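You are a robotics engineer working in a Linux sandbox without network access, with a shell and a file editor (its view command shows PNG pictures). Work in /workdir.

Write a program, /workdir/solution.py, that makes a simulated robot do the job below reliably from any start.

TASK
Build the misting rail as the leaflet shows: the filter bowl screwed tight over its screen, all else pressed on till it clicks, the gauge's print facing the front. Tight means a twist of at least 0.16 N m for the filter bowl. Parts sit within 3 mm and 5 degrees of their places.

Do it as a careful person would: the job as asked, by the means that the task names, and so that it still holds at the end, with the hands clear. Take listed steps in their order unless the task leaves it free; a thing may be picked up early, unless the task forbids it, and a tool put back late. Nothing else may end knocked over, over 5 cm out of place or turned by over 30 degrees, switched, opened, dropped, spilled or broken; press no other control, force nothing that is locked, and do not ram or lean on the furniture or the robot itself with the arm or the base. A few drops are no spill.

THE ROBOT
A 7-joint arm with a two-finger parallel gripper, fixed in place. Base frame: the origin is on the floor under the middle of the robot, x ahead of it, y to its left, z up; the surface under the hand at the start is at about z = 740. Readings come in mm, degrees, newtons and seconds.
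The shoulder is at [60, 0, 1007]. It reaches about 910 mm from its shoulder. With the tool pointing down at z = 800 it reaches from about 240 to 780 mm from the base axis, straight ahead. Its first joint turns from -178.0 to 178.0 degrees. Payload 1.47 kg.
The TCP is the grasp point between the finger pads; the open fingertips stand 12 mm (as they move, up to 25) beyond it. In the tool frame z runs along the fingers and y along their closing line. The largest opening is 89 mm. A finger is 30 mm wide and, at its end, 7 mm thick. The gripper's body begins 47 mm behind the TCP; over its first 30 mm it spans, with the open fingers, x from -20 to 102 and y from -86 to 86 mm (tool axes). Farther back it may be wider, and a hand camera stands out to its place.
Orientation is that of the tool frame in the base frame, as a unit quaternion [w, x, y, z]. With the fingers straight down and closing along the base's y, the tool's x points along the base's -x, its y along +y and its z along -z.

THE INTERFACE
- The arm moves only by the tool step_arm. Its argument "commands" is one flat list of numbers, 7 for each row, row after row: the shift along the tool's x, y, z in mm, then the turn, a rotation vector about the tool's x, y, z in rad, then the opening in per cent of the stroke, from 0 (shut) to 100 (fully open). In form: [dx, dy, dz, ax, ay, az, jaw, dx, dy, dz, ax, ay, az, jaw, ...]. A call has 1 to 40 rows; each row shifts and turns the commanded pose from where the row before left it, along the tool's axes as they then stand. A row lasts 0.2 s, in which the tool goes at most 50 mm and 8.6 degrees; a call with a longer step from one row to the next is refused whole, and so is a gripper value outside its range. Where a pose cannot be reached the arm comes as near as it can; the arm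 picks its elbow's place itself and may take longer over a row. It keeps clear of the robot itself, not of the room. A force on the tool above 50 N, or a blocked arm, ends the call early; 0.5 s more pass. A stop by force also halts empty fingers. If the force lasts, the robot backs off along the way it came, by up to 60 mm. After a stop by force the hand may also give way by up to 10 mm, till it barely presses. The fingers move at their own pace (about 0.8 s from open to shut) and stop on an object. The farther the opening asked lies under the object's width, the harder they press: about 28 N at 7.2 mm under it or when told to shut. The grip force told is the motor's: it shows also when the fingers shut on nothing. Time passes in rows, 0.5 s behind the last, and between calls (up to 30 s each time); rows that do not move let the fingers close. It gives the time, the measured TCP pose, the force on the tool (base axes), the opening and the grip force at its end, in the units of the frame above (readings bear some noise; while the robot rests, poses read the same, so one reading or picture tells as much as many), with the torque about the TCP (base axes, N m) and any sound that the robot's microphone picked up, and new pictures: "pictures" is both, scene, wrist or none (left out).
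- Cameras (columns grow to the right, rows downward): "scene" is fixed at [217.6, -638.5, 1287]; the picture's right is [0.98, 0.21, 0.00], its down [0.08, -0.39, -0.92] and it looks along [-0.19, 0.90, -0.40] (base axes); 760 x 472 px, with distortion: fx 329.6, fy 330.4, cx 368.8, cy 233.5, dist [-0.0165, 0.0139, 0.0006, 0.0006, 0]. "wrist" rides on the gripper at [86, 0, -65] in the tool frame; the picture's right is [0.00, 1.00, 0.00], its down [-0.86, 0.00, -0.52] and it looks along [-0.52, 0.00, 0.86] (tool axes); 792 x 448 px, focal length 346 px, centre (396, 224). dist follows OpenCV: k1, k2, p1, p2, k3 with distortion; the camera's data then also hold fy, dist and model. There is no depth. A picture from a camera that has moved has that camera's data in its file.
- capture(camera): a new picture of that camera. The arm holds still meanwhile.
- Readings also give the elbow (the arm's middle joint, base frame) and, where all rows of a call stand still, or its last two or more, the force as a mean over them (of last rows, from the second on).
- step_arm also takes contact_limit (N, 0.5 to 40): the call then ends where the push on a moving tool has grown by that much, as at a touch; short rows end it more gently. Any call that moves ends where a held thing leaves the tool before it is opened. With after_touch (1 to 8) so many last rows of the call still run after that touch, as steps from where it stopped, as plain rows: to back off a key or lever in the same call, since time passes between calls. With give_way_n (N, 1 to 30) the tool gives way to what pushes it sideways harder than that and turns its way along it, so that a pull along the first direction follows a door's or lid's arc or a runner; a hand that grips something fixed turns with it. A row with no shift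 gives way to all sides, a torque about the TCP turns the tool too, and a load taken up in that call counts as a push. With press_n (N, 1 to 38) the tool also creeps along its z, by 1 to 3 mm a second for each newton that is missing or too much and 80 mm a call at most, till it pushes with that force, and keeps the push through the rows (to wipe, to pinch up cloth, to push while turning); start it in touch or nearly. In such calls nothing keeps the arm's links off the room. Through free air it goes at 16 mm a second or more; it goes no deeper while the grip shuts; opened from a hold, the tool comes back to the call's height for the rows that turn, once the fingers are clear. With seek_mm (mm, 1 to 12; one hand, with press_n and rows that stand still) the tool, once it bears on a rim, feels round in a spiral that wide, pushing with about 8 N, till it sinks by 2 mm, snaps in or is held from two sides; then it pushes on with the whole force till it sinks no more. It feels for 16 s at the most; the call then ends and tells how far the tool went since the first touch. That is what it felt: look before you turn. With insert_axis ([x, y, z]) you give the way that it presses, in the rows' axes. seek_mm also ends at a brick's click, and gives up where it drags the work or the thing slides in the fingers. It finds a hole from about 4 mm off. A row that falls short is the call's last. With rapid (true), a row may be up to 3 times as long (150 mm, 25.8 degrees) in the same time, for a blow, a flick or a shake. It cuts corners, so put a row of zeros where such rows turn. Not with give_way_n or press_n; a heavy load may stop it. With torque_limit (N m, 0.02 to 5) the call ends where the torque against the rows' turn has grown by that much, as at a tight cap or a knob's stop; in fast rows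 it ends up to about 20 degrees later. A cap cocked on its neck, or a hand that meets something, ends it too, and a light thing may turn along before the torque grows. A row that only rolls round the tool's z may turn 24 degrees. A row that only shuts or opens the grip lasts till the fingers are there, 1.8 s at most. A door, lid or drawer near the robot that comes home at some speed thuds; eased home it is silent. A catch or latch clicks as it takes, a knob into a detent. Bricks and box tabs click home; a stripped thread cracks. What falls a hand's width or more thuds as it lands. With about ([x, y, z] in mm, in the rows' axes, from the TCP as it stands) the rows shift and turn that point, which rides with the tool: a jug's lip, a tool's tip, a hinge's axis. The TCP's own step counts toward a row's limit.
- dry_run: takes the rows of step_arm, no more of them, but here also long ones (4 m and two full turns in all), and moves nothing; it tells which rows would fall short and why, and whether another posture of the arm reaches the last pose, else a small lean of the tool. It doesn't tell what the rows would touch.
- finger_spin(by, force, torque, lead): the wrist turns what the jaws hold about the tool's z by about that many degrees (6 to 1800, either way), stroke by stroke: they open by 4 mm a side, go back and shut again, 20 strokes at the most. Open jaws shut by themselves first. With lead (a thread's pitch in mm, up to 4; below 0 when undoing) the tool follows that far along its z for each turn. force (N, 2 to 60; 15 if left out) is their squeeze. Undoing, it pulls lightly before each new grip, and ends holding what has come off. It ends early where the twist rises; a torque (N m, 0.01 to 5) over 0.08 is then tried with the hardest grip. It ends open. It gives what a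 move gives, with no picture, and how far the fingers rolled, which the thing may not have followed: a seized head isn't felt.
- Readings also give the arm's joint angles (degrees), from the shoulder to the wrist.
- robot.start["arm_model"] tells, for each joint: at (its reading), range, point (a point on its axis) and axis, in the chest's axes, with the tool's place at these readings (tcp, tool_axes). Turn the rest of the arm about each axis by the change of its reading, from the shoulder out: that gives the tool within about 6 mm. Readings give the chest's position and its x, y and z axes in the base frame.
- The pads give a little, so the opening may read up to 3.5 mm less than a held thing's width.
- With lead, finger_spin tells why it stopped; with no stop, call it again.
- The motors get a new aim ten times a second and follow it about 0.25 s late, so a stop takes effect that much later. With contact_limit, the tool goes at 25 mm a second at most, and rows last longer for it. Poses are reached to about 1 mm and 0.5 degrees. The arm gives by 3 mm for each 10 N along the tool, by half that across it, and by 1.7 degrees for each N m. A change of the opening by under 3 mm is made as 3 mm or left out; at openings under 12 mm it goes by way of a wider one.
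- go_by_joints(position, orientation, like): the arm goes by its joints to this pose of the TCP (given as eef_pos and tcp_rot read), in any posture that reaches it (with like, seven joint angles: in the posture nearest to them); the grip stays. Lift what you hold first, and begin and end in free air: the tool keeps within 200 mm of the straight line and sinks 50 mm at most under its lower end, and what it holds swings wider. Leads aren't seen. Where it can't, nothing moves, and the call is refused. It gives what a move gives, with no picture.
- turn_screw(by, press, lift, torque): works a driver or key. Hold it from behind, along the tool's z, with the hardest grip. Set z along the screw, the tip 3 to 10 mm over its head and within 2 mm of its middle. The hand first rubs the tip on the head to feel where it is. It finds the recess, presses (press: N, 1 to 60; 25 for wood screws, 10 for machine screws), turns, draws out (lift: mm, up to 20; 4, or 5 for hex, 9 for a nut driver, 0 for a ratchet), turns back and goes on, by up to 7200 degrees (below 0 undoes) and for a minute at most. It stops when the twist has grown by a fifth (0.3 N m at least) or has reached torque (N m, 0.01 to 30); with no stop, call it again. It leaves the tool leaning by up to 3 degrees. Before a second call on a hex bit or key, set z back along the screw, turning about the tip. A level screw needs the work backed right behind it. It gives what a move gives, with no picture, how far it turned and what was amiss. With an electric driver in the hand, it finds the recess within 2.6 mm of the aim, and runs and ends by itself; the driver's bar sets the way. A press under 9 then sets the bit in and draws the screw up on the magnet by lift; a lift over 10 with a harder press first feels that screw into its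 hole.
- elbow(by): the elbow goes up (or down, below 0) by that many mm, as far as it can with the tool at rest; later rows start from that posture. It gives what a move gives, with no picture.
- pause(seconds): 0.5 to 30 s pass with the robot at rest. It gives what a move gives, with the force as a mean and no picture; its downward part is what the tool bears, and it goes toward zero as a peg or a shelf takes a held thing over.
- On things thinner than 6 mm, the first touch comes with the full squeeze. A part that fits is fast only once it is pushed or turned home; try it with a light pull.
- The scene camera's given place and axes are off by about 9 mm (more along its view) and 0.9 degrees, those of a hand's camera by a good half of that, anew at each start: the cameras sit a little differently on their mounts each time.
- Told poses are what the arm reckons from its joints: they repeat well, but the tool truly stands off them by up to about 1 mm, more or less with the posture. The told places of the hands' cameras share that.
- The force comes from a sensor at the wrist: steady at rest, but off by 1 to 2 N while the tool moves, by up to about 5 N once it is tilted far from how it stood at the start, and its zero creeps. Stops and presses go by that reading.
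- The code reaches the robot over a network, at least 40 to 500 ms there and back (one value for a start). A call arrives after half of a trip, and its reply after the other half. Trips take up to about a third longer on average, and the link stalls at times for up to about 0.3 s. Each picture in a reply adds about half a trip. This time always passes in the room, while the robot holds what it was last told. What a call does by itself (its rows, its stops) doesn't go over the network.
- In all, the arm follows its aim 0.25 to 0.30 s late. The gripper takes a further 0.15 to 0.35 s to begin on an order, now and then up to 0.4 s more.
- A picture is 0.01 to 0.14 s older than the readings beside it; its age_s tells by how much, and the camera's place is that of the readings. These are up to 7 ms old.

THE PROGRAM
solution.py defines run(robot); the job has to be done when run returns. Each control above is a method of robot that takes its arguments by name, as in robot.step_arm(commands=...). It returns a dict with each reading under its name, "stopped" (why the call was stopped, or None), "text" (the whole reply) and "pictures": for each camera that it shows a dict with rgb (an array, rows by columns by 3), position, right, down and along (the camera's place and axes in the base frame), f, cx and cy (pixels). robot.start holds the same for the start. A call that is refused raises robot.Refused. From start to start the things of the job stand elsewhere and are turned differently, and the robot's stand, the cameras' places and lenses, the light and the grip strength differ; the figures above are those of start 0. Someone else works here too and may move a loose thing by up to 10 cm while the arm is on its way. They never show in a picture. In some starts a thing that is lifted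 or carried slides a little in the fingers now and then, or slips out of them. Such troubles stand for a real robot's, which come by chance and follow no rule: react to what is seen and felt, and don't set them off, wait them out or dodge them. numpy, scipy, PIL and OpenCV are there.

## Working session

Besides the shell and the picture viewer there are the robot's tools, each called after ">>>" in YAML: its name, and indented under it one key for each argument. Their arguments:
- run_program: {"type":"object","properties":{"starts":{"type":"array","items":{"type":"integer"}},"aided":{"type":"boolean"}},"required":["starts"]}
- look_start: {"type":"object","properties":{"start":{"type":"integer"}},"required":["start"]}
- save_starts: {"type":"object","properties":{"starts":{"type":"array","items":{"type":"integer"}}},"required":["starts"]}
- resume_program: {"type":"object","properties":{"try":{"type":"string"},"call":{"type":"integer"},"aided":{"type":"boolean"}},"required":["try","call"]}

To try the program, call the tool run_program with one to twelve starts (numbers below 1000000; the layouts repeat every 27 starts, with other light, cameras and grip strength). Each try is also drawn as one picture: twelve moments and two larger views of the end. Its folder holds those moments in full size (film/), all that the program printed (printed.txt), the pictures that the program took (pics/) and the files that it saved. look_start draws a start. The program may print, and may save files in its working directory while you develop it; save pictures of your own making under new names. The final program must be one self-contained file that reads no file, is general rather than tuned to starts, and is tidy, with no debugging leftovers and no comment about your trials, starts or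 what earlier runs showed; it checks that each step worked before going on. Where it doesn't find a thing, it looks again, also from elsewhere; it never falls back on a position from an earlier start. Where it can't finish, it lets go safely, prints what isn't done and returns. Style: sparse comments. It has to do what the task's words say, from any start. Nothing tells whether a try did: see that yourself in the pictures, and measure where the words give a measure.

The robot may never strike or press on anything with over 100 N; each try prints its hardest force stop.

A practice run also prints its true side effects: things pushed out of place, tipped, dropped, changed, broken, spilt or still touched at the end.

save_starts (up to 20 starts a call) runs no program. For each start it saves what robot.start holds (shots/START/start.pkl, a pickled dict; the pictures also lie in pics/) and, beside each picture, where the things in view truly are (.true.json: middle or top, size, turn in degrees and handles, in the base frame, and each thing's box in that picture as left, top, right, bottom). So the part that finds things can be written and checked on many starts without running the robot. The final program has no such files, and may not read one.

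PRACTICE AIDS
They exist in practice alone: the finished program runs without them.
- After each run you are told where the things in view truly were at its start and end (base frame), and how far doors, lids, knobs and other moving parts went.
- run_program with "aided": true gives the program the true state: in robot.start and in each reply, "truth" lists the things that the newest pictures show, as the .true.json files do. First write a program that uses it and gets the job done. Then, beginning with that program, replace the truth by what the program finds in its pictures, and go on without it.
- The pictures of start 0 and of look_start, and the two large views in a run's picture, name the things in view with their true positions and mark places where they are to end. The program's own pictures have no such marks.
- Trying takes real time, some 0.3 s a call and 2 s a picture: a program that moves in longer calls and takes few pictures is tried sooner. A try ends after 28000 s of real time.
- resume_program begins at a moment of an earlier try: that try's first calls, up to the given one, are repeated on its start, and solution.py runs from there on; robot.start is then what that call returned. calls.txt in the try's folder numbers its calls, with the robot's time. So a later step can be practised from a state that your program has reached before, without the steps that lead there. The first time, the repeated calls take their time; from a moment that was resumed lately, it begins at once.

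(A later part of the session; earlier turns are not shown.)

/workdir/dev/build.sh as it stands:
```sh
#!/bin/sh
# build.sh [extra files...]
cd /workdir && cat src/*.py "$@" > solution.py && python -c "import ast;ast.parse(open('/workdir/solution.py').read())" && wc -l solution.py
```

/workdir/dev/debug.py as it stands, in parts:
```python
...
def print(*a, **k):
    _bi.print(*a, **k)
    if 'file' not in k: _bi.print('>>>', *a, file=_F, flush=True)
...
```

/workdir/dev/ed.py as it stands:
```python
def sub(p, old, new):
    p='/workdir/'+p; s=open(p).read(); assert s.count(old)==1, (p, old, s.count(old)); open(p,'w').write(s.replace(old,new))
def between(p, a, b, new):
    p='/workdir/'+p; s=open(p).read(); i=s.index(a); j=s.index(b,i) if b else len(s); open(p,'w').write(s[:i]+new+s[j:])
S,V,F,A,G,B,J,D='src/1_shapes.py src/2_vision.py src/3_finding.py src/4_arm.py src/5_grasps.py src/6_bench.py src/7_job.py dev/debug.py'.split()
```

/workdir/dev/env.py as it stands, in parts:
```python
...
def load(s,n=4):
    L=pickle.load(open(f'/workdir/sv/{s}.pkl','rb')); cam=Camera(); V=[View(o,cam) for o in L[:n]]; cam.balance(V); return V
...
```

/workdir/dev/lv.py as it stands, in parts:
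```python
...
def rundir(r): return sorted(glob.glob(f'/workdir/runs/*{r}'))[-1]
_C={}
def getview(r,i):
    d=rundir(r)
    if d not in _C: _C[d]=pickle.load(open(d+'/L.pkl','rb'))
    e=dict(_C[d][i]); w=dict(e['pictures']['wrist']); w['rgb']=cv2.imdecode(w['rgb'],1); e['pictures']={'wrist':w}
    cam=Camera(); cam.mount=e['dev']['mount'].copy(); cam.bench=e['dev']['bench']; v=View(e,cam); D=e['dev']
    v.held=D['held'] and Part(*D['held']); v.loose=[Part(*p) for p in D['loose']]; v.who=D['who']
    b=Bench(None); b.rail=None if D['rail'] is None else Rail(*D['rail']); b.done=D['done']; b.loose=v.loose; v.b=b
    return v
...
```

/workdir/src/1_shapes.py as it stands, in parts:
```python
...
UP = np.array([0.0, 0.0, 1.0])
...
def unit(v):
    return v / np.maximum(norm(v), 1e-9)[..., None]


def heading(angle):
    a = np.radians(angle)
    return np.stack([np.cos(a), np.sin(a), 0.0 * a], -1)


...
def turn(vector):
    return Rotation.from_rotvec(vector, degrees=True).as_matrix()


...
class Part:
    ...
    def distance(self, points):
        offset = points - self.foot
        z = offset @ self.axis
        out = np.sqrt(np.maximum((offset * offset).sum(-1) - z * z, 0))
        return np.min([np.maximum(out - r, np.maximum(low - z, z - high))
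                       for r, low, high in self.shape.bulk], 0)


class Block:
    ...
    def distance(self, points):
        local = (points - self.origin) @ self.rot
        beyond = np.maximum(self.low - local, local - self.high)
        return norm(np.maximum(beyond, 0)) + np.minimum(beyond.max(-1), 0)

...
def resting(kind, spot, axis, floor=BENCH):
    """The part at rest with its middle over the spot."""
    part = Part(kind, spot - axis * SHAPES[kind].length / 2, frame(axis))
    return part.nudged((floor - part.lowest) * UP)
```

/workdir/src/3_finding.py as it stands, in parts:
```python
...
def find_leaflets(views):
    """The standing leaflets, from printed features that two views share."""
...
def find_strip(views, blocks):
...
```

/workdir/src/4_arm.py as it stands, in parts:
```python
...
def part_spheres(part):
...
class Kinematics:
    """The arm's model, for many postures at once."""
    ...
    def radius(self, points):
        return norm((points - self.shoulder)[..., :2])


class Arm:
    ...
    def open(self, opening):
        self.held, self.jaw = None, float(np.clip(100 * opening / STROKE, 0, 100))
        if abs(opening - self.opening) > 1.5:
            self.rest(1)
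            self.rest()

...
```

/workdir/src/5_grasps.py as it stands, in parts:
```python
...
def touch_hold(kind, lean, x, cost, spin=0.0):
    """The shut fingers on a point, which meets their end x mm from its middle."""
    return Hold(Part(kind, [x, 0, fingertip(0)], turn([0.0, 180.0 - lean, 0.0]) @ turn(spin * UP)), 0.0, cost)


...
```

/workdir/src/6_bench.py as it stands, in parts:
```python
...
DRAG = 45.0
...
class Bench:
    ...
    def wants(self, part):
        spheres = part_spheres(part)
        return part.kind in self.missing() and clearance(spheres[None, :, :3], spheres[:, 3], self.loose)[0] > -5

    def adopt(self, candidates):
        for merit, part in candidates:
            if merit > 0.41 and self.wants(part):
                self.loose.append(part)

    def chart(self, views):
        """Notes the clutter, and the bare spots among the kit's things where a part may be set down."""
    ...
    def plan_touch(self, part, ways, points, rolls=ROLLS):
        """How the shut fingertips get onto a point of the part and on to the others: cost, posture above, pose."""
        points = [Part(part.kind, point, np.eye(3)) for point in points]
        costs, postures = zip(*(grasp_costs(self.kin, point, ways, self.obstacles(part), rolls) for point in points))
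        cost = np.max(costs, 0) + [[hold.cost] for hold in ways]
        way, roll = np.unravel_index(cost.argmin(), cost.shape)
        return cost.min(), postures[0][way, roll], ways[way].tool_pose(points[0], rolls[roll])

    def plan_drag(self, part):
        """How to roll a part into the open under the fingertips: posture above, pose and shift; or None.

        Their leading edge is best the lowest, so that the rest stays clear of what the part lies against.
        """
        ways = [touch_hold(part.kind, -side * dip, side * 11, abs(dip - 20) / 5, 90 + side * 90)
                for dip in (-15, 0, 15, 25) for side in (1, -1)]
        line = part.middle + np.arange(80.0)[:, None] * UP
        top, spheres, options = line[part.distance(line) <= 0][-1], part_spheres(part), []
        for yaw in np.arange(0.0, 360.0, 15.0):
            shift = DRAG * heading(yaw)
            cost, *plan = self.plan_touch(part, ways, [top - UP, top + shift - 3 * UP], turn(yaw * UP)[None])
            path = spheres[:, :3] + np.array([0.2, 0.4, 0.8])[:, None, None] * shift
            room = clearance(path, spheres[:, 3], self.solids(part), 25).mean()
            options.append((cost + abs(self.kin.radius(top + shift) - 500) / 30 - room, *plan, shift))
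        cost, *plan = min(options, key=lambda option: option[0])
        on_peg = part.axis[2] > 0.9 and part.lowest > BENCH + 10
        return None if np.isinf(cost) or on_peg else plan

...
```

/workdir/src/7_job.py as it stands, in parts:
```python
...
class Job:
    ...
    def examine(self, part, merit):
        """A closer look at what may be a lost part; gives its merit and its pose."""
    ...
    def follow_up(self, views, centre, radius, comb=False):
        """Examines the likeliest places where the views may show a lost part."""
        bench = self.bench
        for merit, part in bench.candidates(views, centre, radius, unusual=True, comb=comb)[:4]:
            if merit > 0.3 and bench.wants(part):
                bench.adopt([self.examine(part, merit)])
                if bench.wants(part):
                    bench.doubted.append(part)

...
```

>>> run_program:
  starts: [2,19,3,13]
  aided: true

```text
start 2: the program ran to its end; ended at 1063 s after 493 calls; force stops 0; side effects: none; picture: runs/038_start2/film.png
truly, at the start (base frame, mm): mist manifold middle [301.0, 501.0, 768.0], turned -171.0 degrees; filter screen middle [-11.0, 559.0, 757.0], turned -84.0 degrees; filter bowl middle [68.0, 569.0, 759.0], turned 10.0 degrees; valve wheel middle [-10.0, 621.0, 753.0], turned -34.0 degrees; pressure gauge middle [132.0, 314.0, 755.0], turned 46.0 degrees; long riser middle [321.0, 385.0, 808.0], turned -25.0 degrees; blue nozzle middle [525.0, 478.0, 750.0], turned -87.0 degrees; short riser middle [441.0, 329.0, 788.0], turned -25.0 degrees; orange nozzle middle [580.0, 399.0, 750.0], turned -64.0 degrees; short riser middle [401.0, 347.0, 788.0], turned -25.0 degrees; orange nozzle middle [587.0, 343.0, 750.0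], turned -2.0 degrees; long riser middle [361.0, 366.0, 808.0], turned -25.0 degrees; blue nozzle middle [521.0, 295.0, 750.0], turned -18.0 degrees; peg strip middle [381.0, 357.0, 753.0], turned -25.0 degrees; misting rail leaflet middle [378.0, 720.0, 873.0], turned 2.0 degrees
truly, at the end (base frame, mm): mist manifold middle [301.0, 501.0, 768.0], turned -171.0 degrees; filter screen middle [431.0, 522.0, 801.0], turned -125.0 degrees; filter bowl middle [432.0, 522.0, 804.0], turned -26.0 degrees; valve wheel middle [377.0, 514.0, 789.0], turned -4.0 degrees; pressure gauge middle [323.0, 505.0, 791.0], turned -170.0 degrees; long riser middle [274.0, 497.0, 830.0], turned 1.0 degrees; blue nozzle middle [525.0, 478.0, 750.0], turned -87.0 degrees; short riser middle [191.0, 484.0, 810.0], turned 110.0 degrees; orange nozzle middle [580.0, 399.0, 750.0], turned -64.0 degrees; short riser middle [232.0, 490.0, 810.0], turned -9.0 degrees; orange nozzle middle [587.0, 343.0, 750.0], turned -2.0 degrees; long riser middle [331.0, 421.0, 748.0], turned 64.0 degrees; blue nozzle middle [521.0, 295.0, 750.0], turned -18.0 degrees
Setback: TEST dropped the short riser.
Setback: the short riser had to be dragged clear.
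Setback: TEST dropped the long riser.
Setback: TEST dropped the long riser.
Setback: there is no way to take the long riser.
Setback: there is no way to take the long riser.
Setback: there is no way to take the long riser.
Setback: there is no way to take the long riser.
Setback: there is no way to take the long riser.
Setback: there is no way to take the long riser.
Setback: there is no way to take the long riser.
Setback: there is no way to take the long riser.
Setback: there is no way to take the long riser.
Not fitted: long riser, orange nozzle, orange nozzle, blue nozzle, blue nozzle

start 19: the program ran to its end; ended at 2299 s after 932 calls; force stops 0; side effects: none; picture: runs/038_start19/film.png
truly, at the start (base frame, mm): mist manifold middle [473.0, 256.0, 768.0], turned 56.0 degrees; filter screen middle [56.0, 647.0, 757.0], turned -62.0 degrees; filter bowl middle [164.0, 792.0, 767.0], turned -41.0 degrees; valve wheel middle [81.0, 798.0, 753.0], turned -42.0 degrees; pressure gauge middle [112.0, 575.0, 755.0], turned -130.0 degrees; long riser middle [127.0, 460.0, 808.0], turned -38.0 degrees; blue nozzle middle [301.0, 397.0, 750.0], turned -30.0 degrees; short riser middle [231.0, 378.0, 788.0], turned -38.0 degrees; orange nozzle middle [100.0, 401.0, 750.0], turned -167.0 degrees; short riser middle [196.0, 405.0, 788.0], turned -38.0 degrees; orange nozzle middle [341.0, 332.0, 750.0], turned 176.0 degrees; long riser middle [161.0, 433.0, 808.0], turned -38.0 degrees; blue nozzle middle [144.0, 296.0, 750.0], turned -150.0 degrees; peg strip middle [179.0, 419.0, 753.0], turned -38.0 degrees
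truly, at the end (base frame, mm): mist manifold middle [472.0, 256.0, 768.0], turned 56.0 degrees; filter screen middle [398.0, 146.0, 801.0], turned -127.0 degrees; filter bowl middle [399.0, 147.0, 804.0], turned -158.0 degrees; valve wheel middle [429.0, 192.0, 789.0], turned 135.0 degrees; pressure gauge middle [460.0, 238.0, 791.0], turned 57.0 degrees; long riser middle [127.0, 460.0, 808.0], turned -38.0 degrees; blue nozzle middle [301.0, 397.0, 750.0], turned -30.0 degrees; short riser middle [517.0, 156.0, 748.0], turned 147.0 degrees; orange nozzle middle [100.0, 401.0, 750.0], turned -167.0 degrees; short riser middle [511.0, 314.0, 810.0], turned -74.0 degrees; orange nozzle middle [341.0, 332.0, 750.0], turned 176.0 degrees; long riser middle [161.0, 433.0, 808.0], turned -38.0 degrees; blue nozzle middle [144.0, 296.0, 750.0], turned -150.0 degrees
Setback: TEST dropped the short riser.
Setback: the short riser had to be dragged clear.
Setback: the short riser had to be dragged clear.
Setback: the short riser was not found.
Setback: the short riser was not found.
Setback: the short riser was not found.
Setback: the short riser was not found.
Setback: the short riser was not found.
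Setback: the short riser was not found.
Setback: the short riser was not found.
Setback: the short riser was not found.
Not fitted: short riser, long riser, long riser, orange nozzle, orange nozzle, blue nozzle, blue nozzle

start 3: the program ran to its end; ended at 1538 s after 825 calls; force stops 0; side effects: none; picture: runs/038_start3/film.png
truly, at the start (base frame, mm): mist manifold middle [195.0, 619.0, 768.0], turned -179.0 degrees; filter screen middle [-84.0, 602.0, 757.0], turned -46.0 degrees; filter bowl middle [27.0, 459.0, 767.0], turned 33.0 degrees; valve wheel middle [84.0, 534.0, 753.0], turned -83.0 degrees; pressure gauge middle [-1.0, 526.0, 755.0], turned 97.0 degrees; long riser middle [136.0, 453.0, 808.0], turned -10.0 degrees; blue nozzle middle [429.0, 493.0, 750.0], turned 97.0 degrees; short riser middle [266.0, 432.0, 788.0], turned -10.0 degrees; orange nozzle middle [349.0, 480.0, 750.0], turned 90.0 degrees; short riser middle [223.0, 439.0, 788.0], turned -10.0 degrees; orange nozzle middle [370.0, 407.0, 750.0], turned -78.0 degrees; long riser middle [179.0, 446.0, 808.0], turned -10.0 degrees; blue nozzle middle [272.0, 532.0, 750.0], turned 64.0 degrees
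truly, at the end (base frame, mm): mist manifold middle [195.0, 619.0, 768.0], turned -179.0 degrees; filter screen middle [326.0, 619.0, 801.0], turned -60.0 degrees; filter bowl middle [327.0, 620.0, 804.0], turned 9.0 degrees; valve wheel middle [272.0, 619.0, 789.0], turned -31.0 degrees; pressure gauge middle [217.0, 619.0, 791.0], turned -179.0 degrees; long riser middle [41.0, 617.0, 830.0], turned 19.0 degrees; blue nozzle middle [167.0, 618.0, 885.0], turned -100.0 degrees; short riser middle [83.0, 617.0, 810.0], turned -22.0 degrees; orange nozzle middle [83.0, 617.0, 845.0], turned 162.0 degrees; orange nozzle middle [125.0, 618.0, 845.0], turned -89.0 degrees; long riser middle [167.0, 618.0, 830.0], turned -13.0 degrees; blue nozzle middle [41.0, 617.0, 885.0], turned -60.0 degrees
Setback: TEST dropped the short riser.
Setback: the short riser had to be dragged clear.
Setback: TEST dropped the long riser.
Setback: TEST dropped the long riser.
Setback: the long riser had to be dragged clear.
Setback: TEST dropped the orange nozzle.
Setback: TEST dropped the orange nozzle.
The misting rail is built.

start 13: the program ran to its end; ended at 1664 s after 841 calls; force stops 0; side effects: none; picture: runs/038_start13/film.png
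truly, at the start (base frame, mm): mist manifold middle [728.0, 108.0, 768.0], turned -86.0 degrees; filter screen middle [625.0, 455.0, 757.0], turned -82.0 degrees; filter bowl middle [682.0, 614.0, 767.0], turned -89.0 degrees; valve wheel middle [672.0, 474.0, 753.0], turned 165.0 degrees; pressure gauge middle [522.0, 548.0, 755.0], turned 20.0 degrees; long riser middle [616.0, 339.0, 808.0], turned -127.0 degrees; blue nozzle middle [570.0, 83.0, 750.0], turned -112.0 degrees; short riser middle [537.0, 234.0, 788.0], turned -127.0 degrees; orange nozzle middle [530.0, 155.0, 750.0], turned 109.0 degrees; short riser middle [564.0, 269.0, 788.0], turned -127.0 degrees; orange nozzle middle [521.0, 66.0, 750.0], turned 92.0 degrees; long riser middle [590.0, 304.0, 808.0], turned -127.0 degrees; blue nozzle middle [606.0, 24.0, 750.0], turned 3.0 degrees; peg strip middle [577.0, 287.0, 753.0], turned -127.0 degrees
truly, at the end (base frame, mm): mist manifold middle [728.0, 108.0, 768.0], turned -86.0 degrees; filter screen middle [717.0, 240.0, 801.0], turned -97.0 degrees; filter bowl middle [718.0, 240.0, 804.0], turned -2.0 degrees; valve wheel middle [722.0, 185.0, 789.0], turned -170.0 degrees; pressure gauge middle [726.0, 130.0, 791.0], turned -86.0 degrees; long riser middle [739.0, -45.0, 830.0], turned 150.0 degrees; blue nozzle middle [730.0, 80.0, 885.0], turned -176.0 degrees; short riser middle [736.0, -3.0, 810.0], turned -8.0 degrees; orange nozzle middle [736.0, -3.0, 845.0], turned 80.0 degrees; short riser middle [733.0, 39.0, 810.0], turned -153.0 degrees; orange nozzle middle [733.0, 39.0, 845.0], turned -175.0 degrees; long riser middle [730.0, 80.0, 830.0], turned -153.0 degrees; blue nozzle middle [739.0, -45.0, 885.0], turned -159.0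 degrees
Setback: TEST dropped the short riser.
Setback: the short riser had to be dragged clear.
Setback: the short riser had to be dragged clear.
Setback: TEST dropped the long riser.
Setback: TEST dropped the long riser.
Setback: the long riser had to be dragged clear.
Setback: the long riser had to be dragged clear.
Setback: TEST dropped the orange nozzle.
Setback: TEST dropped the orange nozzle.
The misting rail is built.
```

```bash
cd /workdir && grep -n "" runs/038_start2/log.txt | tail -28 | head -14 | cut -c1-200; echo; grep -n "" runs/038_start19/log.txt | sed -n 70,135p | grep -v "adopt\|refusal\|bear\|feel\|held\|TRUTH" | cut -c1-170
```

```text
158:[1013] plan_drag (long riser@[282.1 446.7 748.4]/[0.9, -0.44, 0.0]) -> None  
159:>>> Setback: there is no way to take the long riser.
160:[1024] plan (long riser@[282.1 446.7 748.4]/[0.9, -0.44, 0.0] long riser@[148.4 478.4 776. ] ()) -> None  3s
161:[1024] plan_drag (long riser@[282.1 446.7 748.4]/[0.9, -0.44, 0.0]) -> None  
162:>>> Setback: there is no way to take the long riser.
163:[1029] plan (long riser@[282.1 446.7 748.4]/[0.9, -0.44, 0.0] long riser@[148.4 478.4 776. ] ()) -> None  3s
164:[1029] plan_drag (long riser@[282.1 446.7 748.4]/[0.9, -0.44, 0.0]) -> None  
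165:>>> Setback: there is no way to take the long riser.
166:[1033] plan (long riser@[282.1 446.7 748.4]/[0.9, -0.44, 0.0] long riser@[148.4 478.4 776. ] ()) -> None  3s
167:[1033] plan_drag (long riser@[282.1 446.7 748.4]/[0.9, -0.44, 0.0]) -> None  
168:>>> Setback: there is no way to take the long riser.
169:[1038] plan (long riser@[282.1 446.7 748.4]/[0.9, -0.44, 0.0] long riser@[148.4 478.4 776. ] ()) -> None  3s
170:[1038] plan_drag (long riser@[282.1 446.7 748.4]/[0.9, -0.44, 0.0]) -> None  
171:>>> Setback: there is no way to take the long riser.

70:[473] TEST lays short riser@[461.3 150.1 754.4]/[0.56, 0.83, 0.0]
71:>>> Setback: TEST dropped the short riser.
72:[518] examine (short riser@[284.6  78.9 748.4]/[-0.01, 1.0, 0.0] 0.38) -> (0.24 short riser@[268.5  79.3 748.4]/[0.66, 0.76, 0.0]) #39 
74:[536] examine (short riser@[506.9 367.5 774.2]/[0.52, 0.84, -0.15] 0.31) -> (0.24 short riser@[503.8 389.8 748.4]/[0.6, 0.8, 0.0]) #42 
76:[574] examine (short riser@[459.1 152.4 748.4]/[0.61, 0.79, 0.0] 0.42) -> (0.49 short riser@[459.5 152.5 748.4]/[0.61, 0.79, 0.0]) #45 4s
78:[574] plan (short riser@[195.4 404.3 755. ] short riser@[511.  314.2 776. ] ()) -> (hold(-15,w16,c1.9) . . None)  
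79:[586] sight  -> (0.62 short riser@[195.8 405.  755. ]) #46 
80:[596]   shut 15.7
83:[602] sight_support  -> ([-0.2 -0.2  0. ] .)  
86:[611]   press from depth allowance 6.0
87:[615]    ! snap None
89:[623]   LANDED short riser lean -15 err x -0.2 y -0.3 z -0.2
91:[628] plan (short riser@[459.5 152.5 748.4]/[0.61, 0.79, 0.0] short riser@[534.4 349.1 776. ] ()) -> None  3s
92:[628] plan_drag (short riser@[459.5 152.5 748.4]/[0.61, 0.79, 0.0]) -> (. ([480.  179.  781.7] .) [ 39.  -22.5   0. ])  
94:[644] touch ([480.  179.  781.7] .) -> [ 0.  -0.7 -0.2]  
96:>>> Setback: the short riser had to be dragged clear.
97:[705] examine (short riser@[313.3 116.8 762.5]/[-0.6, 0.8, 0.08] 0.32) -> (0.23 short riser@[305.3 103.1 748.4]/[-0.65, 0.76, 0.0]) #53 
99:[723] examine (short riser@[522.2 380.3 748.4]/[-0.93, 0.36, 0.0] 0.32) -> (0.28 short riser@[527.8 386.3 748.4]/[-0.8, 0.6, 0.0]) #56 
101:[762] examine (short riser@[475.3 140.2 748.4]/[0.57, 0.82, 0.0] 0.38) -> (0.45 short riser@[475.8 140.5 748.4]/[0.57, 0.82, 0.0]) #59 3s
103:[762] plan (short riser@[475.8 140.5 748.4]/[0.57, 0.82, 0.0] short riser@[534.4 349.1 776. ] ()) -> None  2s
104:[762] plan_drag (short riser@[475.8 140.5 748.4]/[0.57, 0.82, 0.0]) -> (. ([490.9 170.4 781.3] .) [ 39.  -22.5   0. ])  
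106:[784] touch ([490.9 170.4 781.3] .) -> [-0.1 -0.4 -0.3]  
108:>>> Setback: the short riser had to be dragged clear.
109:[836] examine (short riser@[275.5 136.6 748.4]/[0.76, -0.65, 0.0] 0.31) -> (0.28 short riser@[274.   77.1 748.4]/[0.74, 0.67, 0.0]) #65 
111:[880] examine (short riser@[498.6 129.5 748.4]/[0.55, 0.84, 0.0] 0.38) -> (0.40 short riser@[497.4 128.  748.4]/[0.55, 0.83, 0.0]) #68 3s
113:[894] examine (short riser@[402.4 107.7 748.4]/[-0.65, -0.76, 0.0] 0.31) -> (0.24 short riser@[403.7  91.1 740. ]) #71 
115:[1025] examine (short riser@[321.3  99.9 748.4]/[-0.75, -0.66, 0.0] 0.37) -> (0.26 short riser@[299.1  48.4 748.4]/[0.65, 0.76, 0.0]) #101 
117:[1042] examine (short riser@[-58.  479.2 748.4]/[-0.75, -0.66, 0.0] 0.30) -> (0.18 short riser@[-74.  495.5 748.4]/[-0.68, -0.73, 0.0]) #104 
119:>>> Setback: the short riser was not found.
120:[1103] examine (short riser@[497.3 128.  748.4]/[0.55, 0.83, 0.0] 0.32) -> (0.41 short riser@[497.5 128.  748.4]/[0.55, 0.83, 0.0]) #110 4s
122:[1231] examine (short riser@[316.2  95.  740. ] 0.38) -> (0.30 short riser@[287.  120.7 748.4]/[0.76, -0.65, 0.0]) #140 
124:[1247] examine (short riser@[-72.9 458.3 740. ] 0.34) -> (0.18 short riser@[-46.3 467.7 748.4]/[-0.64, -0.77, 0.0]) #143 
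126:>>> Setback: the short riser was not found.
127:>>> Setback: the short riser was not found.
128:[1446] examine (short riser@[256.2 157.  748.4]/[-0.68, 0.73, 0.0] 0.30) -> (0.27 short riser@[215.6 135.6 748.4]/[0.66, 0.75, 0.0]) #179 3s
130:>>> Setback: the short riser was not found.
131:[1624] examine (short riser@[274.9 137.5 748.4]/[-0.65, 0.76, 0.0] 0.30) -> (0.26 short riser@[243.6 165.4 741.5]/[0.1, -0.14, 0.98]) #212 
133:>>> Setback: the short riser was not found.
134:>>> Setback: the short riser was not found.
135:[1946] examine (short riser@[538.4 414.5 748.4]/[-0.54, -0.84, 0.0] 0.37) -> (0.26 short riser@[528.5 426.7 748.4]/[-0.5, -0.87, 0.0]) #275 
```

```bash
cd /workdir && cat dev/t7.py | head -30; cat > /tmp/q.py <<'EOF'
import sys; sys.argv=sys.argv[:1]
exec(open('/workdir/dev/t9.py').read())
r='038_start2'
getview(r,0); n=len(_C[rundir(r)]); v=getview(r,n-1); b=v.b
sv=[getview(r,i) for i in range(13)]
for x in sv: x.camera=v.camera
b.leaflets=find_leaflets(sv); b.strip=find_strip(sv,b.leaflets)
st=pickle.load(open(glob.glob('/workdir/shots/2/start.pkl')[0],'rb')); b.kin=Kinematics(st)
part=resting('long riser',np.array([282.1,446.7,0])+53.5*np.array([.9,-.44,0]),unit(np.array([.9,-.44,0])))
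b.loose.append(part); b.chart(sv)
print(b.plan_drag(part))
ways = [touch_hold(part.kind, -side * dip, side * 11, abs(dip - 20) / 5, 90 + side * 90) for dip in (-15, 0, 15, 25) for side in (1, -1)]
for along in (-35,0,35):
  for D in (25,45):
    top=part.middle+along*part.axis+8.4*UP; ok=[]
    for yaw in np.arange(0.,360,15):
        sh=D*heading(yaw); c=b.plan_touch(part,ways,[top-UP,top+sh-3*UP],turn(yaw*UP)[None])[0]
        if np.isfinite(c): ok.append((int(yaw),round(float(c),1)))
    print(along,D,ok)
EOF
python /tmp/q.py; python dev/lv.py 038_start2 f -1 -2
```

```text
exec(open('/workdir/dev/env.py').read())
st=pickle.load(open('/workdir/shots/0/start.pkl','rb')); kin=Kinematics(st)
class NoClutter:
    def __init__(s,L): s.L=L
    def distance(s,p): return np.min([b.distance(p) for b in s.L]+[np.full(p.shape[:-1],99.)],0)
def world(s):
    b=Bench(kin); b.rail=trail(s); cl=[]
    for t in TR[s]:
        if t['name'] in SHAPES:
            p=tpart(t)
            if 'gauge' in p.kind: p.rot=turn(t['yaw']*UP)
            b.loose.append(p)
        elif 'leaflet' in t['name']:
            R=turn(t['yaw']*UP); b.leaflets.append(Block(np.array([*t['centre'][:2],740.])-96*R[:,1],R@turn([-27.,0,0]),(-215,-8,0),(215,12,300)))
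        elif 'strip' in t['name']: b.strip=Strip(t['centre'][:2],t['yaw'])
        elif 'manifold' not in t['name']: h=np.array(t['size'])/2; cl.append(Block(np.array(t['centre'],float),turn(t['yaw']*UP),-h,h))
    if b.strip is None:
        R=[p.foot for p in b.loose if 'riser' in p.kind]; c=np.mean(R,0); d=max((a-c for a in R),key=norm)
        b.strip=Strip(c[:2],bearing(d))
    b.clutter=NoClutter(cl)
    corners=[b.rail.plate.corners(),b.strip.board.corners()]+[p.middle+25*heading(np.arange(0.,360,45)) for p in b.loose]
    b.border=ConvexHull(np.vstack(corners)[:,:2]).equations
    g=np.array([[x,y,740.] for x in range(-500,900,12) for y in range(-500,900,12)]); b.spots=g[b.inland(g)>12]
    return b
def hname(h): return 'skew' if h.skew else str(int(round(h.lean)))
def play(s):
    b=world(s); out=[]; t0=time.time()
    def fetch(part,seat,keep=(),depth=0):
        txt=f"{part.kind[:6]}@{kin.radius(part.foot):.0f}"
        for k in range(8):
None
-35 25 [(60, 10.5), (210, 9.9), (225, 4.4), (240, 3.1)]
-35 45 [(210, 9.9), (225, 4.4), (240, 3.0)]
0 25 [(75, 7.3)]
0 45 []
35 25 [(30, 4.8), (75, 6.9), (90, 5.1), (105, 6.2)]
35 45 [(30, 4.9), (90, 5.6), (105, 6.2)]
```

View /workdir/pics/m.png

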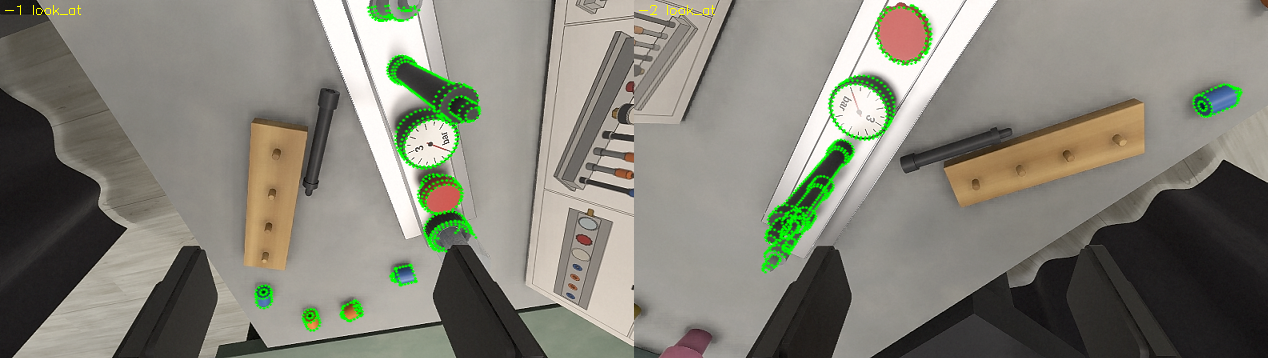

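```bash
cd /workdir && cat > /tmp/e.py <<'EOF'
exec(open('/workdir/dev/ed.py').read())
sub(B, '''        line = part.middle + np.arange(80.0)[:, None] * UP
        top, spheres, options = line[part.distance(line) <= 0][-1], part_spheres(part), []
        for yaw in np.arange(0.0, 360.0, 15.0):
            shift = DRAG * heading(yaw)
''', '''        spheres, options = part_spheres(part), []
        for along, yaw in itertools.product((0, -0.3, 0.3), np.arange(0.0, 360.0, 15.0)):
            line = part.middle + along * part.shape.length * part.axis + np.arange(80.0)[:, None] * UP
            top, shift = line[part.distance(line) <= 0][-1], DRAG * heading(yaw)
''')
sub(B, '''            options.append((cost + abs(self.kin.radius(top + shift) - 500) / 30 - room, *plan, shift))
''', '''            cost += abs(self.kin.radius(top + shift) - 500) / 30 + 15 * abs(along) - room
            options.append((cost, *plan, shift))
''')
sub(B, '''    def adopt(self, candidates):
        for merit, part in candidates:
            if merit > 0.41 and self.wants(part):
''', '''    def adopt(self, candidates, least=0.41):
        for merit, part in candidates:
            if merit > least and self.wants(part):
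''')
sub(J, '''                bench.adopt([self.examine(part, merit)])
''', '''                bench.adopt([self.examine(part, merit)], least=max(0.42 - 0.02 * self.setbacks, 0.34))
''')
EOF
python /tmp/e.py && python /tmp/q.py | head -3; dev/build.sh dev/debug.py dev/x3.py
```

```text
[array([ 58.68,  25.42,  -2.08, 105.77,  -8.28,  61.68, 151.46]), (array([359.09, 404.61, 781.33]), array([[-0.  , -1.  , -0.  ],
       [-0.97,  0.  , -0.26],
       [ 0.26,  0.  , -0.97]])), array([ 0., 45.,  0.])]
2255 solution.py
```

>>> run_program:
  starts: [2,19,7,22]
  aided: true

```text
start 2: the program ran to its end; ended at 540 s after 265 calls; force stops 0; side effects: none; picture: runs/039_start2/film.png
truly, at the start (base frame, mm): mist manifold middle [301.0, 501.0, 768.0], turned -171.0 degrees; filter screen middle [-11.0, 559.0, 757.0], turned -84.0 degrees; filter bowl middle [68.0, 569.0, 759.0], turned 10.0 degrees; valve wheel middle [-10.0, 621.0, 753.0], turned -34.0 degrees; pressure gauge middle [132.0, 314.0, 755.0], turned 46.0 degrees; long riser middle [321.0, 385.0, 808.0], turned -25.0 degrees; blue nozzle middle [525.0, 478.0, 750.0], turned -87.0 degrees; short riser middle [441.0, 329.0, 788.0], turned -25.0 degrees; orange nozzle middle [580.0, 399.0, 750.0], turned -64.0 degrees; short riser middle [401.0, 347.0, 788.0], turned -25.0 degrees; orange nozzle middle [587.0, 343.0, 750.0], turned -2.0 degrees; long riser middle [361.0, 366.0, 808.0], turned -25.0 degrees; blue nozzle middle [521.0, 295.0, 750.0], turned -18.0 degrees; peg strip middle [381.0, 357.0, 753.0], turned -25.0 degrees; misting rail leaflet middle [378.0, 720.0, 873.0], turned 2.0 degrees
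truly, at the end (base frame, mm): mist manifold middle [301.0, 501.0, 768.0], turned -171.0 degrees; filter screen middle [-95.0, 581.0, 757.0], turned -83.0 degrees; filter bowl middle [68.0, 569.0, 759.0], turned 10.0 degrees; valve wheel middle [-10.0, 621.0, 753.0], turned -34.0 degrees; pressure gauge middle [132.0, 314.0, 755.0], turned 46.0 degrees; long riser middle [321.0, 385.0, 808.0], turned -25.0 degrees; blue nozzle middle [525.0, 478.0, 750.0], turned -87.0 degrees; short riser middle [441.0, 329.0, 788.0], turned -25.0 degrees; orange nozzle middle [580.0, 399.0, 750.0], turned -64.0 degrees; short riser middle [401.0, 347.0, 788.0], turned -25.0 degrees; orange nozzle middle [587.0, 343.0, 750.0], turned -2.0 degrees; long riser middle [361.0, 366.0, 808.0], turned -25.0 degrees; blue nozzle middle [521.0, 295.0, 750.0], turned -18.0 degrees; yellow seedling pot middle [-175.0, 578.0, 787.0], turned 90.0 degrees; pink seedling pot middle [-175.0, 478.0, 787.0], turned 81.0 degrees; blue seedling pot middle [-160.0, 378.0, 787.0], turned 99.0 degrees
Setback: the filter screen is not where it was seen.
Setback: no grasp of the filter screen was found.
Setback: no grasp of the filter screen was found.
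Setback: no grasp of the filter screen was found.
Setback: no grasp of the filter screen was found.
Setback: no grasp of the filter screen was found.
Setback: no grasp of the filter screen was found.
Setback: no grasp of the filter screen was found.
Setback: no grasp of the filter screen was found.
Setback: no grasp of the filter screen was found.
Not fitted: filter screen, filter bowl, valve wheel, pressure gauge, short riser, short riser, long riser, long riser, orange nozzle, orange nozzle, blue nozzle, blue nozzle

start 19: the program ran to its end; ended at 1707 s after 834 calls; force stops 0; side effects: none; picture: runs/039_start19/film.png
truly, at the start (base frame, mm): mist manifold middle [473.0, 256.0, 768.0], turned 56.0 degrees; filter screen middle [56.0, 647.0, 757.0], turned -62.0 degrees; filter bowl middle [164.0, 792.0, 767.0], turned -41.0 degrees; valve wheel middle [81.0, 798.0, 753.0], turned -42.0 degrees; pressure gauge middle [112.0, 575.0, 755.0], turned -130.0 degrees; long riser middle [127.0, 460.0, 808.0], turned -38.0 degrees; blue nozzle middle [301.0, 397.0, 750.0], turned -30.0 degrees; short riser middle [231.0, 378.0, 788.0], turned -38.0 degrees; orange nozzle middle [100.0, 401.0, 750.0], turned -167.0 degrees; short riser middle [196.0, 405.0, 788.0], turned -38.0 degrees; orange nozzle middle [341.0, 332.0, 750.0], turned 176.0 degrees; long riser middle [161.0, 433.0, 808.0], turned -38.0 degrees; blue nozzle middle [144.0, 296.0, 750.0], turned -150.0 degrees; peg strip middle [179.0, 419.0, 753.0], turned -38.0 degrees
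truly, at the end (base frame, mm): mist manifold middle [472.0, 256.0, 768.0], turned 56.0 degrees; filter screen middle [398.0, 147.0, 801.0], turned -127.0 degrees; filter bowl middle [399.0, 147.0, 804.0], turned -159.0 degrees; valve wheel middle [429.0, 192.0, 789.0], turned 134.0 degrees; pressure gauge middle [460.0, 238.0, 791.0], turned 56.0 degrees; long riser middle [558.0, 384.0, 830.0], turned -26.0 degrees; blue nozzle middle [488.0, 280.0, 885.0], turned 126.0 degrees; short riser middle [535.0, 349.0, 810.0], turned 30.0 degrees; orange nozzle middle [511.0, 314.0, 845.0], turned 144.0 degrees; short riser middle [511.0, 314.0, 810.0], turned -73.0 degrees; orange nozzle middle [535.0, 349.0, 845.0], turned 135.0 degrees; long riser middle [488.0, 280.0, 830.0], turned -95.0 degrees; blue nozzle middle [558.0, 384.0, 885.0], turned -54.0 degrees
Setback: TEST dropped the short riser.
Setback: the short riser had to be dragged clear.
Setback: TEST dropped the long riser.
Setback: TEST dropped the long riser.
Setback: the long riser had to be dragged clear.
Setback: the long riser had to be dragged clear.
Setback: the long riser is not where it was seen.
Setback: TEST dropped the orange nozzle.
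Setback: TEST dropped the orange nozzle.
Setback: the orange nozzle is not where it was seen.
The misting rail is built.

start 7: the program ran to its end; ended at 1407 s after 768 calls; force stops 0; side effects: none; picture: runs/039_start7/film.png
truly, at the start (base frame, mm): mist manifold middle [707.0, 145.0, 768.0], turned 87.0 degrees; filter screen middle [539.0, 467.0, 757.0], turned 24.0 degrees; filter bowl middle [724.0, 391.0, 759.0], turned 137.0 degrees; valve wheel middle [607.0, 248.0, 753.0], turned -103.0 degrees; pressure gauge middle [482.0, 376.0, 755.0], turned 90.0 degrees; long riser middle [478.0, 286.0, 808.0], turned -97.0 degrees; blue nozzle middle [566.0, 151.0, 750.0], turned 101.0 degrees; short riser middle [463.0, 155.0, 788.0], turned -97.0 degrees; orange nozzle middle [492.0, -22.0, 750.0], turned -45.0 degrees; short riser middle [468.0, 199.0, 788.0], turned -97.0 degrees; orange nozzle middle [535.0, 91.0, 750.0], turned 24.0 degrees; long riser middle [473.0, 242.0, 808.0], turned -97.0 degrees; blue nozzle middle [549.0, -68.0, 750.0], turned -137.0 degrees
truly, at the end (base frame, mm): mist manifold middle [706.0, 145.0, 768.0], turned 87.0 degrees; filter screen middle [699.0, 13.0, 801.0], turned -22.0 degrees; filter bowl middle [700.0, 13.0, 804.0], turned -150.0 degrees; valve wheel middle [703.0, 68.0, 789.0], turned -95.0 degrees; pressure gauge middle [705.0, 123.0, 791.0], turned 87.0 degrees; long riser middle [708.0, 173.0, 830.0], turned -124.0 degrees; blue nozzle middle [708.0, 173.0, 885.0], turned -164.0 degrees; short riser middle [710.0, 215.0, 810.0], turned 97.0 degrees; orange nozzle middle [710.0, 215.0, 845.0], turned -165.0 degrees; short riser middle [712.0, 257.0, 810.0], turned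 -72.0 degrees; orange nozzle middle [712.0, 257.0, 845.0], turned -110.0 degrees; long riser middle [714.0, 299.0, 830.0], turned 107.0 degrees; blue nozzle middle [714.0, 299.0, 885.0], turned -152.0 degrees
Setback: the short riser cannot be brought to its place.
Setback: TEST dropped the short riser.
Setback: TEST dropped the long riser.
Setback: TEST dropped the long riser.
Setback: the long riser had to be dragged clear.
Setback: TEST dropped the orange nozzle.
Setback: TEST dropped the orange nozzle.
The misting rail is built.

start 22: the program ran to its end; ended at 1652 s after 808 calls; force stops 0; side effects: none; picture: runs/039_start22/film.png
truly, at the start (base frame, mm): mist manifold middle [676.0, 333.0, 768.0], turned -89.0 degrees; filter screen middle [551.0, 447.0, 757.0], turned 15.0 degrees; filter bowl middle [664.0, 567.0, 759.0], turned -30.0 degrees; valve wheel middle [444.0, 190.0, 753.0], turned 109.0 degrees; pressure gauge middle [564.0, 504.0, 755.0], turned -23.0 degrees; long riser middle [538.0, 369.0, 808.0], turned -92.0 degrees; blue nozzle middle [484.0, 75.0, 750.0], turned -151.0 degrees; short riser middle [533.0, 238.0, 788.0], turned -92.0 degrees; orange nozzle middle [608.0, 21.0, 750.0], turned -13.0 degrees; short riser middle [535.0, 282.0, 788.0], turned -92.0 degrees; orange nozzle middle [593.0, 179.0, 750.0], turned 59.0 degrees; long riser middle [536.0, 326.0, 808.0], turned -92.0 degrees; blue nozzle middle [615.0, 105.0, 750.0], turned 109.0 degrees; peg strip middle [535.0, 304.0, 753.0], turned -92.0 degrees
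truly, at the end (base frame, mm): mist manifold middle [630.0, 281.0, 768.0], turned -89.0 degrees; filter screen middle [628.0, 412.0, 801.0], turned 7.0 degrees; filter bowl middle [628.0, 413.0, 804.0], turned -26.0 degrees; valve wheel middle [629.0, 358.0, 789.0], turned 131.0 degrees; pressure gauge middle [630.0, 303.0, 791.0], turned -90.0 degrees; long riser middle [633.0, 127.0, 830.0], turned 131.0 degrees; blue nozzle middle [484.0, 75.0, 750.0], turned -151.0 degrees; short riser middle [632.0, 169.0, 810.0], turned 123.0 degrees; orange nozzle middle [632.0, 211.0, 845.0], turned -160.0 degrees; short riser middle [632.0, 211.0, 810.0], turned -112.0 degrees; orange nozzle middle [577.0, 366.0, 750.0], turned 28.0 degrees; long riser middle [631.0, 253.0, 830.0], turned -100.0 degrees; blue nozzle middle [559.0, 71.0, 750.0], turned -1.0 degrees
Setback: the filter bowl left the fingers.
Setback: TEST dropped the short riser.
Setback: the short riser had to be dragged clear.
Setback: TEST dropped the long riser.
Setback: TEST dropped the long riser.
Setback: the long riser had to be dragged clear.
Setback: TEST dropped the orange nozzle.
Setback: TEST dropped the orange nozzle.
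Setback: the orange nozzle had to be dragged clear.
Setback: there is no way to take the orange nozzle.
Setback: there is no way to take the orange nozzle.
Setback: there is no way to take the orange nozzle.
Setback: there is no way to take the orange nozzle.
Setback: there is no way to take the orange nozzle.
Setback: there is no way to take the orange nozzle.
Setback: there is no way to take the orange nozzle.
Setback: there is no way to take the orange nozzle.
Not fitted: orange nozzle, blue nozzle, blue nozzle
```

```bash
cd /workdir && grep -n "" runs/039_start2/log.txt | head -50 | cut -c1-200; echo; grep -n "" runs/039_start22/log.txt | tail -42 | head -22 | cut -c1-200
```

```text
1:[62] adopt  -> None [] 
2:[92] survey () -> None rail [297.5 502.3 189.1] mount [-2.8 -1.   0.4  0.4 -0.2  0.2] lf 2 spots 1161 missing [] 24s
3:[92] plan (filter screen@[-12.2 559.5 740. ] filter screen@[430.9 523.7 784. ] ()) -> (hold(0,w19,c0.5) . . None)  
4:[101] sight  -> (0.00 None) #19 
5:>>> Setback: the filter screen is not where it was seen.
6:[141] examine (filter screen@[-96.3 582.3 740. ] 0.72) -> (0.81 filter screen@[-95.4 582.3 744.8]/[-0.02, 0.0, 1.0]) #25 3s
7:[141] adopt  -> None [] 
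8:[141] plan (filter screen@[-95.4 582.3 744.8]/[-0.02, 0.0, 1.0] filter screen@[430.9 523.7 784. ] ()) -> (hold(-15,w19,c0.5) . . None)  
9:[156] sight  -> (0.48 filter screen@[-90.3 579.2 744.8]/[-0.02, 0.0, 1.0]) #26 
10:[156] plan (filter screen@[-90.3 579.2 744.8]/[-0.02, 0.0, 1.0] filter screen@[430.9 523.7 784. ] ()) -> (hold(30,w19,c1.8) . . None)  
11:[163] sight  -> (0.84 filter screen@[-94.8 582.5 744.8]/[-0.02, 0.0, 1.0]) #27 
12:[163] plan (filter screen@[-94.8 582.5 744.8]/[-0.02, 0.0, 1.0] filter screen@[430.9 523.7 784. ] ()) -> (hold(-15,w19,c0.5) . . None)  
13:[171] sight  -> (0.46 filter screen@[-90.1 579.5 744.8]/[-0.02, 0.0, 1.0]) #28 
14:[171] plan (filter screen@[-90.1 579.5 744.8]/[-0.02, 0.0, 1.0] filter screen@[430.9 523.7 784. ] ()) -> (hold(30,w19,c1.8) . . None)  
15:[178] sight  -> (0.84 filter screen@[-95.  582.5 744.8]/[-0.02, 0.0, 1.0]) #29 
16:[178] plan (filter screen@[-95.  582.5 744.8]/[-0.02, 0.0, 1.0] filter screen@[430.9 523.7 784. ] ()) -> (hold(-15,w19,c0.5) . . None)  
17:[186] sight  -> (0.51 filter screen@[-90.1 579.5 744.8]/[-0.02, 0.0, 1.0]) #30 
18:>>> Setback: no grasp of the filter screen was found.
19:[192] plan (filter screen@[-90.1 579.5 744.8]/[-0.02, 0.0, 1.0] filter screen@[430.9 523.7 784. ] ()) -> (hold(30,w19,c1.8) . . None)  
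20:[199] sight  -> (0.84 filter screen@[-94.8 582.6 744.8]/[-0.02, 0.0, 1.0]) #31 
21:[199] plan (filter screen@[-94.8 582.6 744.8]/[-0.02, 0.0, 1.0] filter screen@[430.9 523.7 784. ] ()) -> (hold(-15,w19,c0.5) . . None)  
22:[207] sight  -> (0.45 filter screen@[-90.3 579.5 744.8]/[-0.02, 0.0, 1.0]) #32 
23:[207] plan (filter screen@[-90.3 579.5 744.8]/[-0.02, 0.0, 1.0] filter screen@[430.9 523.7 784. ] ()) -> (hold(30,w19,c1.8) . . None)  
24:[214] sight  -> (0.85 filter screen@[-94.9 582.5 744.8]/[-0.02, 0.0, 1.0]) #33 
25:[214] plan (filter screen@[-94.9 582.5 744.8]/[-0.02, 0.0, 1.0] filter screen@[430.9 523.7 784. ] ()) -> (hold(-15,w19,c0.5) . . None)  
26:[222] sight  -> (0.47 filter screen@[-89.8 579.5 744.8]/[-0.02, 0.0, 1.0]) #34 
27:[222] plan (filter screen@[-89.8 579.5 744.8]/[-0.02, 0.0, 1.0] filter screen@[430.9 523.7 784. ] ()) -> (hold(30,w19,c1.8) . . None)  
28:[230] sight  -> (0.84 filter screen@[-94.8 582.7 744.8]/[-0.02, 0.0, 1.0]) #35 
29:>>> Setback: no grasp of the filter screen was found.
30:[235] plan (filter screen@[-94.8 582.7 744.8]/[-0.02, 0.0, 1.0] filter screen@[430.9 523.7 784. ] ()) -> (hold(-15,w19,c0.5) . . None)  
31:[242] sight  -> (0.44 filter screen@[-90.2 579.5 744.8]/[-0.02, 0.0, 1.0]) #36 
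32:[242] plan (filter screen@[-90.2 579.5 744.8]/[-0.02, 0.0, 1.0] filter screen@[430.9 523.7 784. ] ()) -> (hold(30,w19,c1.8) . . None)  
33:[250] sight  -> (0.83 filter screen@[-94.7 582.6 744.8]/[-0.02, 0.0, 1.0]) #37 
34:[250] plan (filter screen@[-94.7 582.6 744.8]/[-0.02, 0.0, 1.0] filter screen@[430.9 523.7 784. ] ()) -> (hold(-15,w19,c0.5) . . None)  
35:[257] sight  -> (0.46 filter screen@[-90.3 579.2 744.8]/[-0.02, 0.0, 1.0]) #38 
36:[257] plan (filter screen@[-90.3 579.2 744.8]/[-0.02, 0.0, 1.0] filter screen@[430.9 523.7 784. ] ()) -> (hold(30,w19,c1.8) . . None)  
37:[265] sight  -> (0.83 filter screen@[-94.8 582.6 744.8]/[-0.02, 0.0, 1.0]) #39 
38:[265] plan (filter screen@[-94.8 582.6 744.8]/[-0.02, 0.0, 1.0] filter screen@[430.9 523.7 784. ] ()) -> (hold(-15,w19,c0.5) . . None)  
39:[272] sight  -> (0.45 filter screen@[-90.2 579.5 744.8]/[-0.02, 0.0, 1.0]) #40 
40:>>> Setback: no grasp of the filter screen was found.
41:[278] plan (filter screen@[-90.2 579.5 744.8]/[-0.02, 0.0, 1.0] filter screen@[430.9 523.7 784. ] ()) -> (hold(30,w19,c1.8) . . None)  
42:[286] sight  -> (0.83 filter screen@[-94.8 582.7 744.8]/[-0.02, 0.0, 1.0]) #41 
43:[286] plan (filter screen@[-94.8 582.7 744.8]/[-0.02, 0.0, 1.0] filter screen@[430.9 523.7 784. ] ()) -> (hold(-15,w19,c0.5) . . None)  
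44:[293] sight  -> (0.46 filter screen@[-90.1 580.2 744.8]/[-0.02, 0.0, 1.0]) #42 
45:[293] plan (filter screen@[-90.1 580.2 744.8]/[-0.02, 0.0, 1.0] filter screen@[430.9 523.7 784. ] ()) -> (hold(30,w19,c1.8) . . None)  
46:[301] sight  -> (0.85 filter screen@[-94.8 582.5 744.8]/[-0.02, 0.0, 1.0]) #43 
47:[301] plan (filter screen@[-94.8 582.5 744.8]/[-0.02, 0.0, 1.0] filter screen@[430.9 523.7 784. ] ()) -> (hold(-15,w19,c0.5) . . None)  
48:[309] sight  -> (0.46 filter screen@[-90.2 579.5 744.8]/[-0.02, 0.0, 1.0]) #44 
49:[309] plan (filter screen@[-90.2 579.5 744.8]/[-0.02, 0.0, 1.0] filter screen@[430.9 523.7 784. ] ()) -> (hold(30,w19,c1.8) . . None)  
50:[316] sight  -> (0.84 filter screen@[-94.7 582.4 744.8]/[-0.02, 0.0, 1.0]) #45 

227:[1436] plan (orange nozzle@[577.7 360.4 750. ]/[-0.01, -1.0, 0.0] orange nozzle@[631.1 169.6 831. ] ()) -> (hold(skew -120,w27,c5.0) . . orange nozzle@[442.5 156.  750. ]/[1.0, 0.0, 0.0])  
228:[1446] sight  -> (0.46 orange nozzle@[576.7 360.3 750. ]/[0.01, -1.0, 0.0]) #100 
229:[1454]   feel False left [ 0.8 -1.4 -0.2] F [-0.1 -1.1 -0.4]
230:[1456]   shut 26.8
231:>>> Setback: TEST dropped the orange nozzle.
232:[1467]   feel False left [ 5.1 -2.2  5. ] F [ 0.1 -1.  -0.4]
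233:[1492] examine (orange nozzle@[582.2 366.1 760.7]/[-0.39, 0.6, -0.69] 0.58) -> (0.48 orange nozzle@[578.2 379.7 760.7]/[0.08, -0.71, -0.69]) #106 3s
234:[1492] adopt  -> None [] 
235:[1492] plan (orange nozzle@[578.2 379.7 760.7]/[0.08, -0.71, -0.69] orange nozzle@[631.1 169.6 831. ] ()) -> None  5s
236:[1492] plan_drag (orange nozzle@[578.2 379.7 760.7]/[0.08, -0.71, -0.69]) -> (. ([580.5 374.4 789.2] .) [-11.6 -43.5   0. ])  3s
237:[1514]   feel True left [ 0.   0.8 12.7] F [-0.3 -0.8  0. ]
238:[1514] touch ([580.5 374.4 789.2] .) -> [-0.5 -0.9 -0.4]  
239:[1515]   bear 4: moved [ 0.4  0.7 -0.1] F [-1.  -0.4  4.2] 1s
240:>>> Setback: the orange nozzle had to be dragged clear.
241:[1558] examine (orange nozzle@[569.  378.1 750. ]/[0.48, -0.87, 0.0] 0.67) -> (0.64 orange nozzle@[569.3 378.4 750. ]/[0.47, -0.88, 0.0]) #112 3s
242:[1558] adopt  -> None [] 
243:[1558] plan (orange nozzle@[569.3 378.4 750. ]/[0.47, -0.88, 0.0] orange nozzle@[631.1 169.6 831. ] ()) -> None  6s
244:[1558] plan_drag (orange nozzle@[569.3 378.4 750. ]/[0.47, -0.88, 0.0]) -> None  3s
245:>>> Setback: there is no way to take the orange nozzle.
246:[1574] plan (orange nozzle@[569.3 378.4 750. ]/[0.47, -0.88, 0.0] orange nozzle@[631.1 169.6 831. ] ()) -> None  6s
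247:[1574] plan_drag (orange nozzle@[569.3 378.4 750. ]/[0.47, -0.88, 0.0]) -> None  3s
248:>>> Setback: there is no way to take the orange nozzle.
```

```bash
cd /workdir && python dev/lv.py 039_start2 f 25 26 27 && cp pics/m.png pics/m1.png && python dev/lv.py 039_start22 f 100 110 112 && python -c "
import cv2,numpy as np
cv2.imwrite('/workdir/pics/m.png',np.vstack([cv2.imread('/workdir/pics/m1.png'),cv2.imread('/workdir/pics/m.png')]))"
```

```text
(no output)
```

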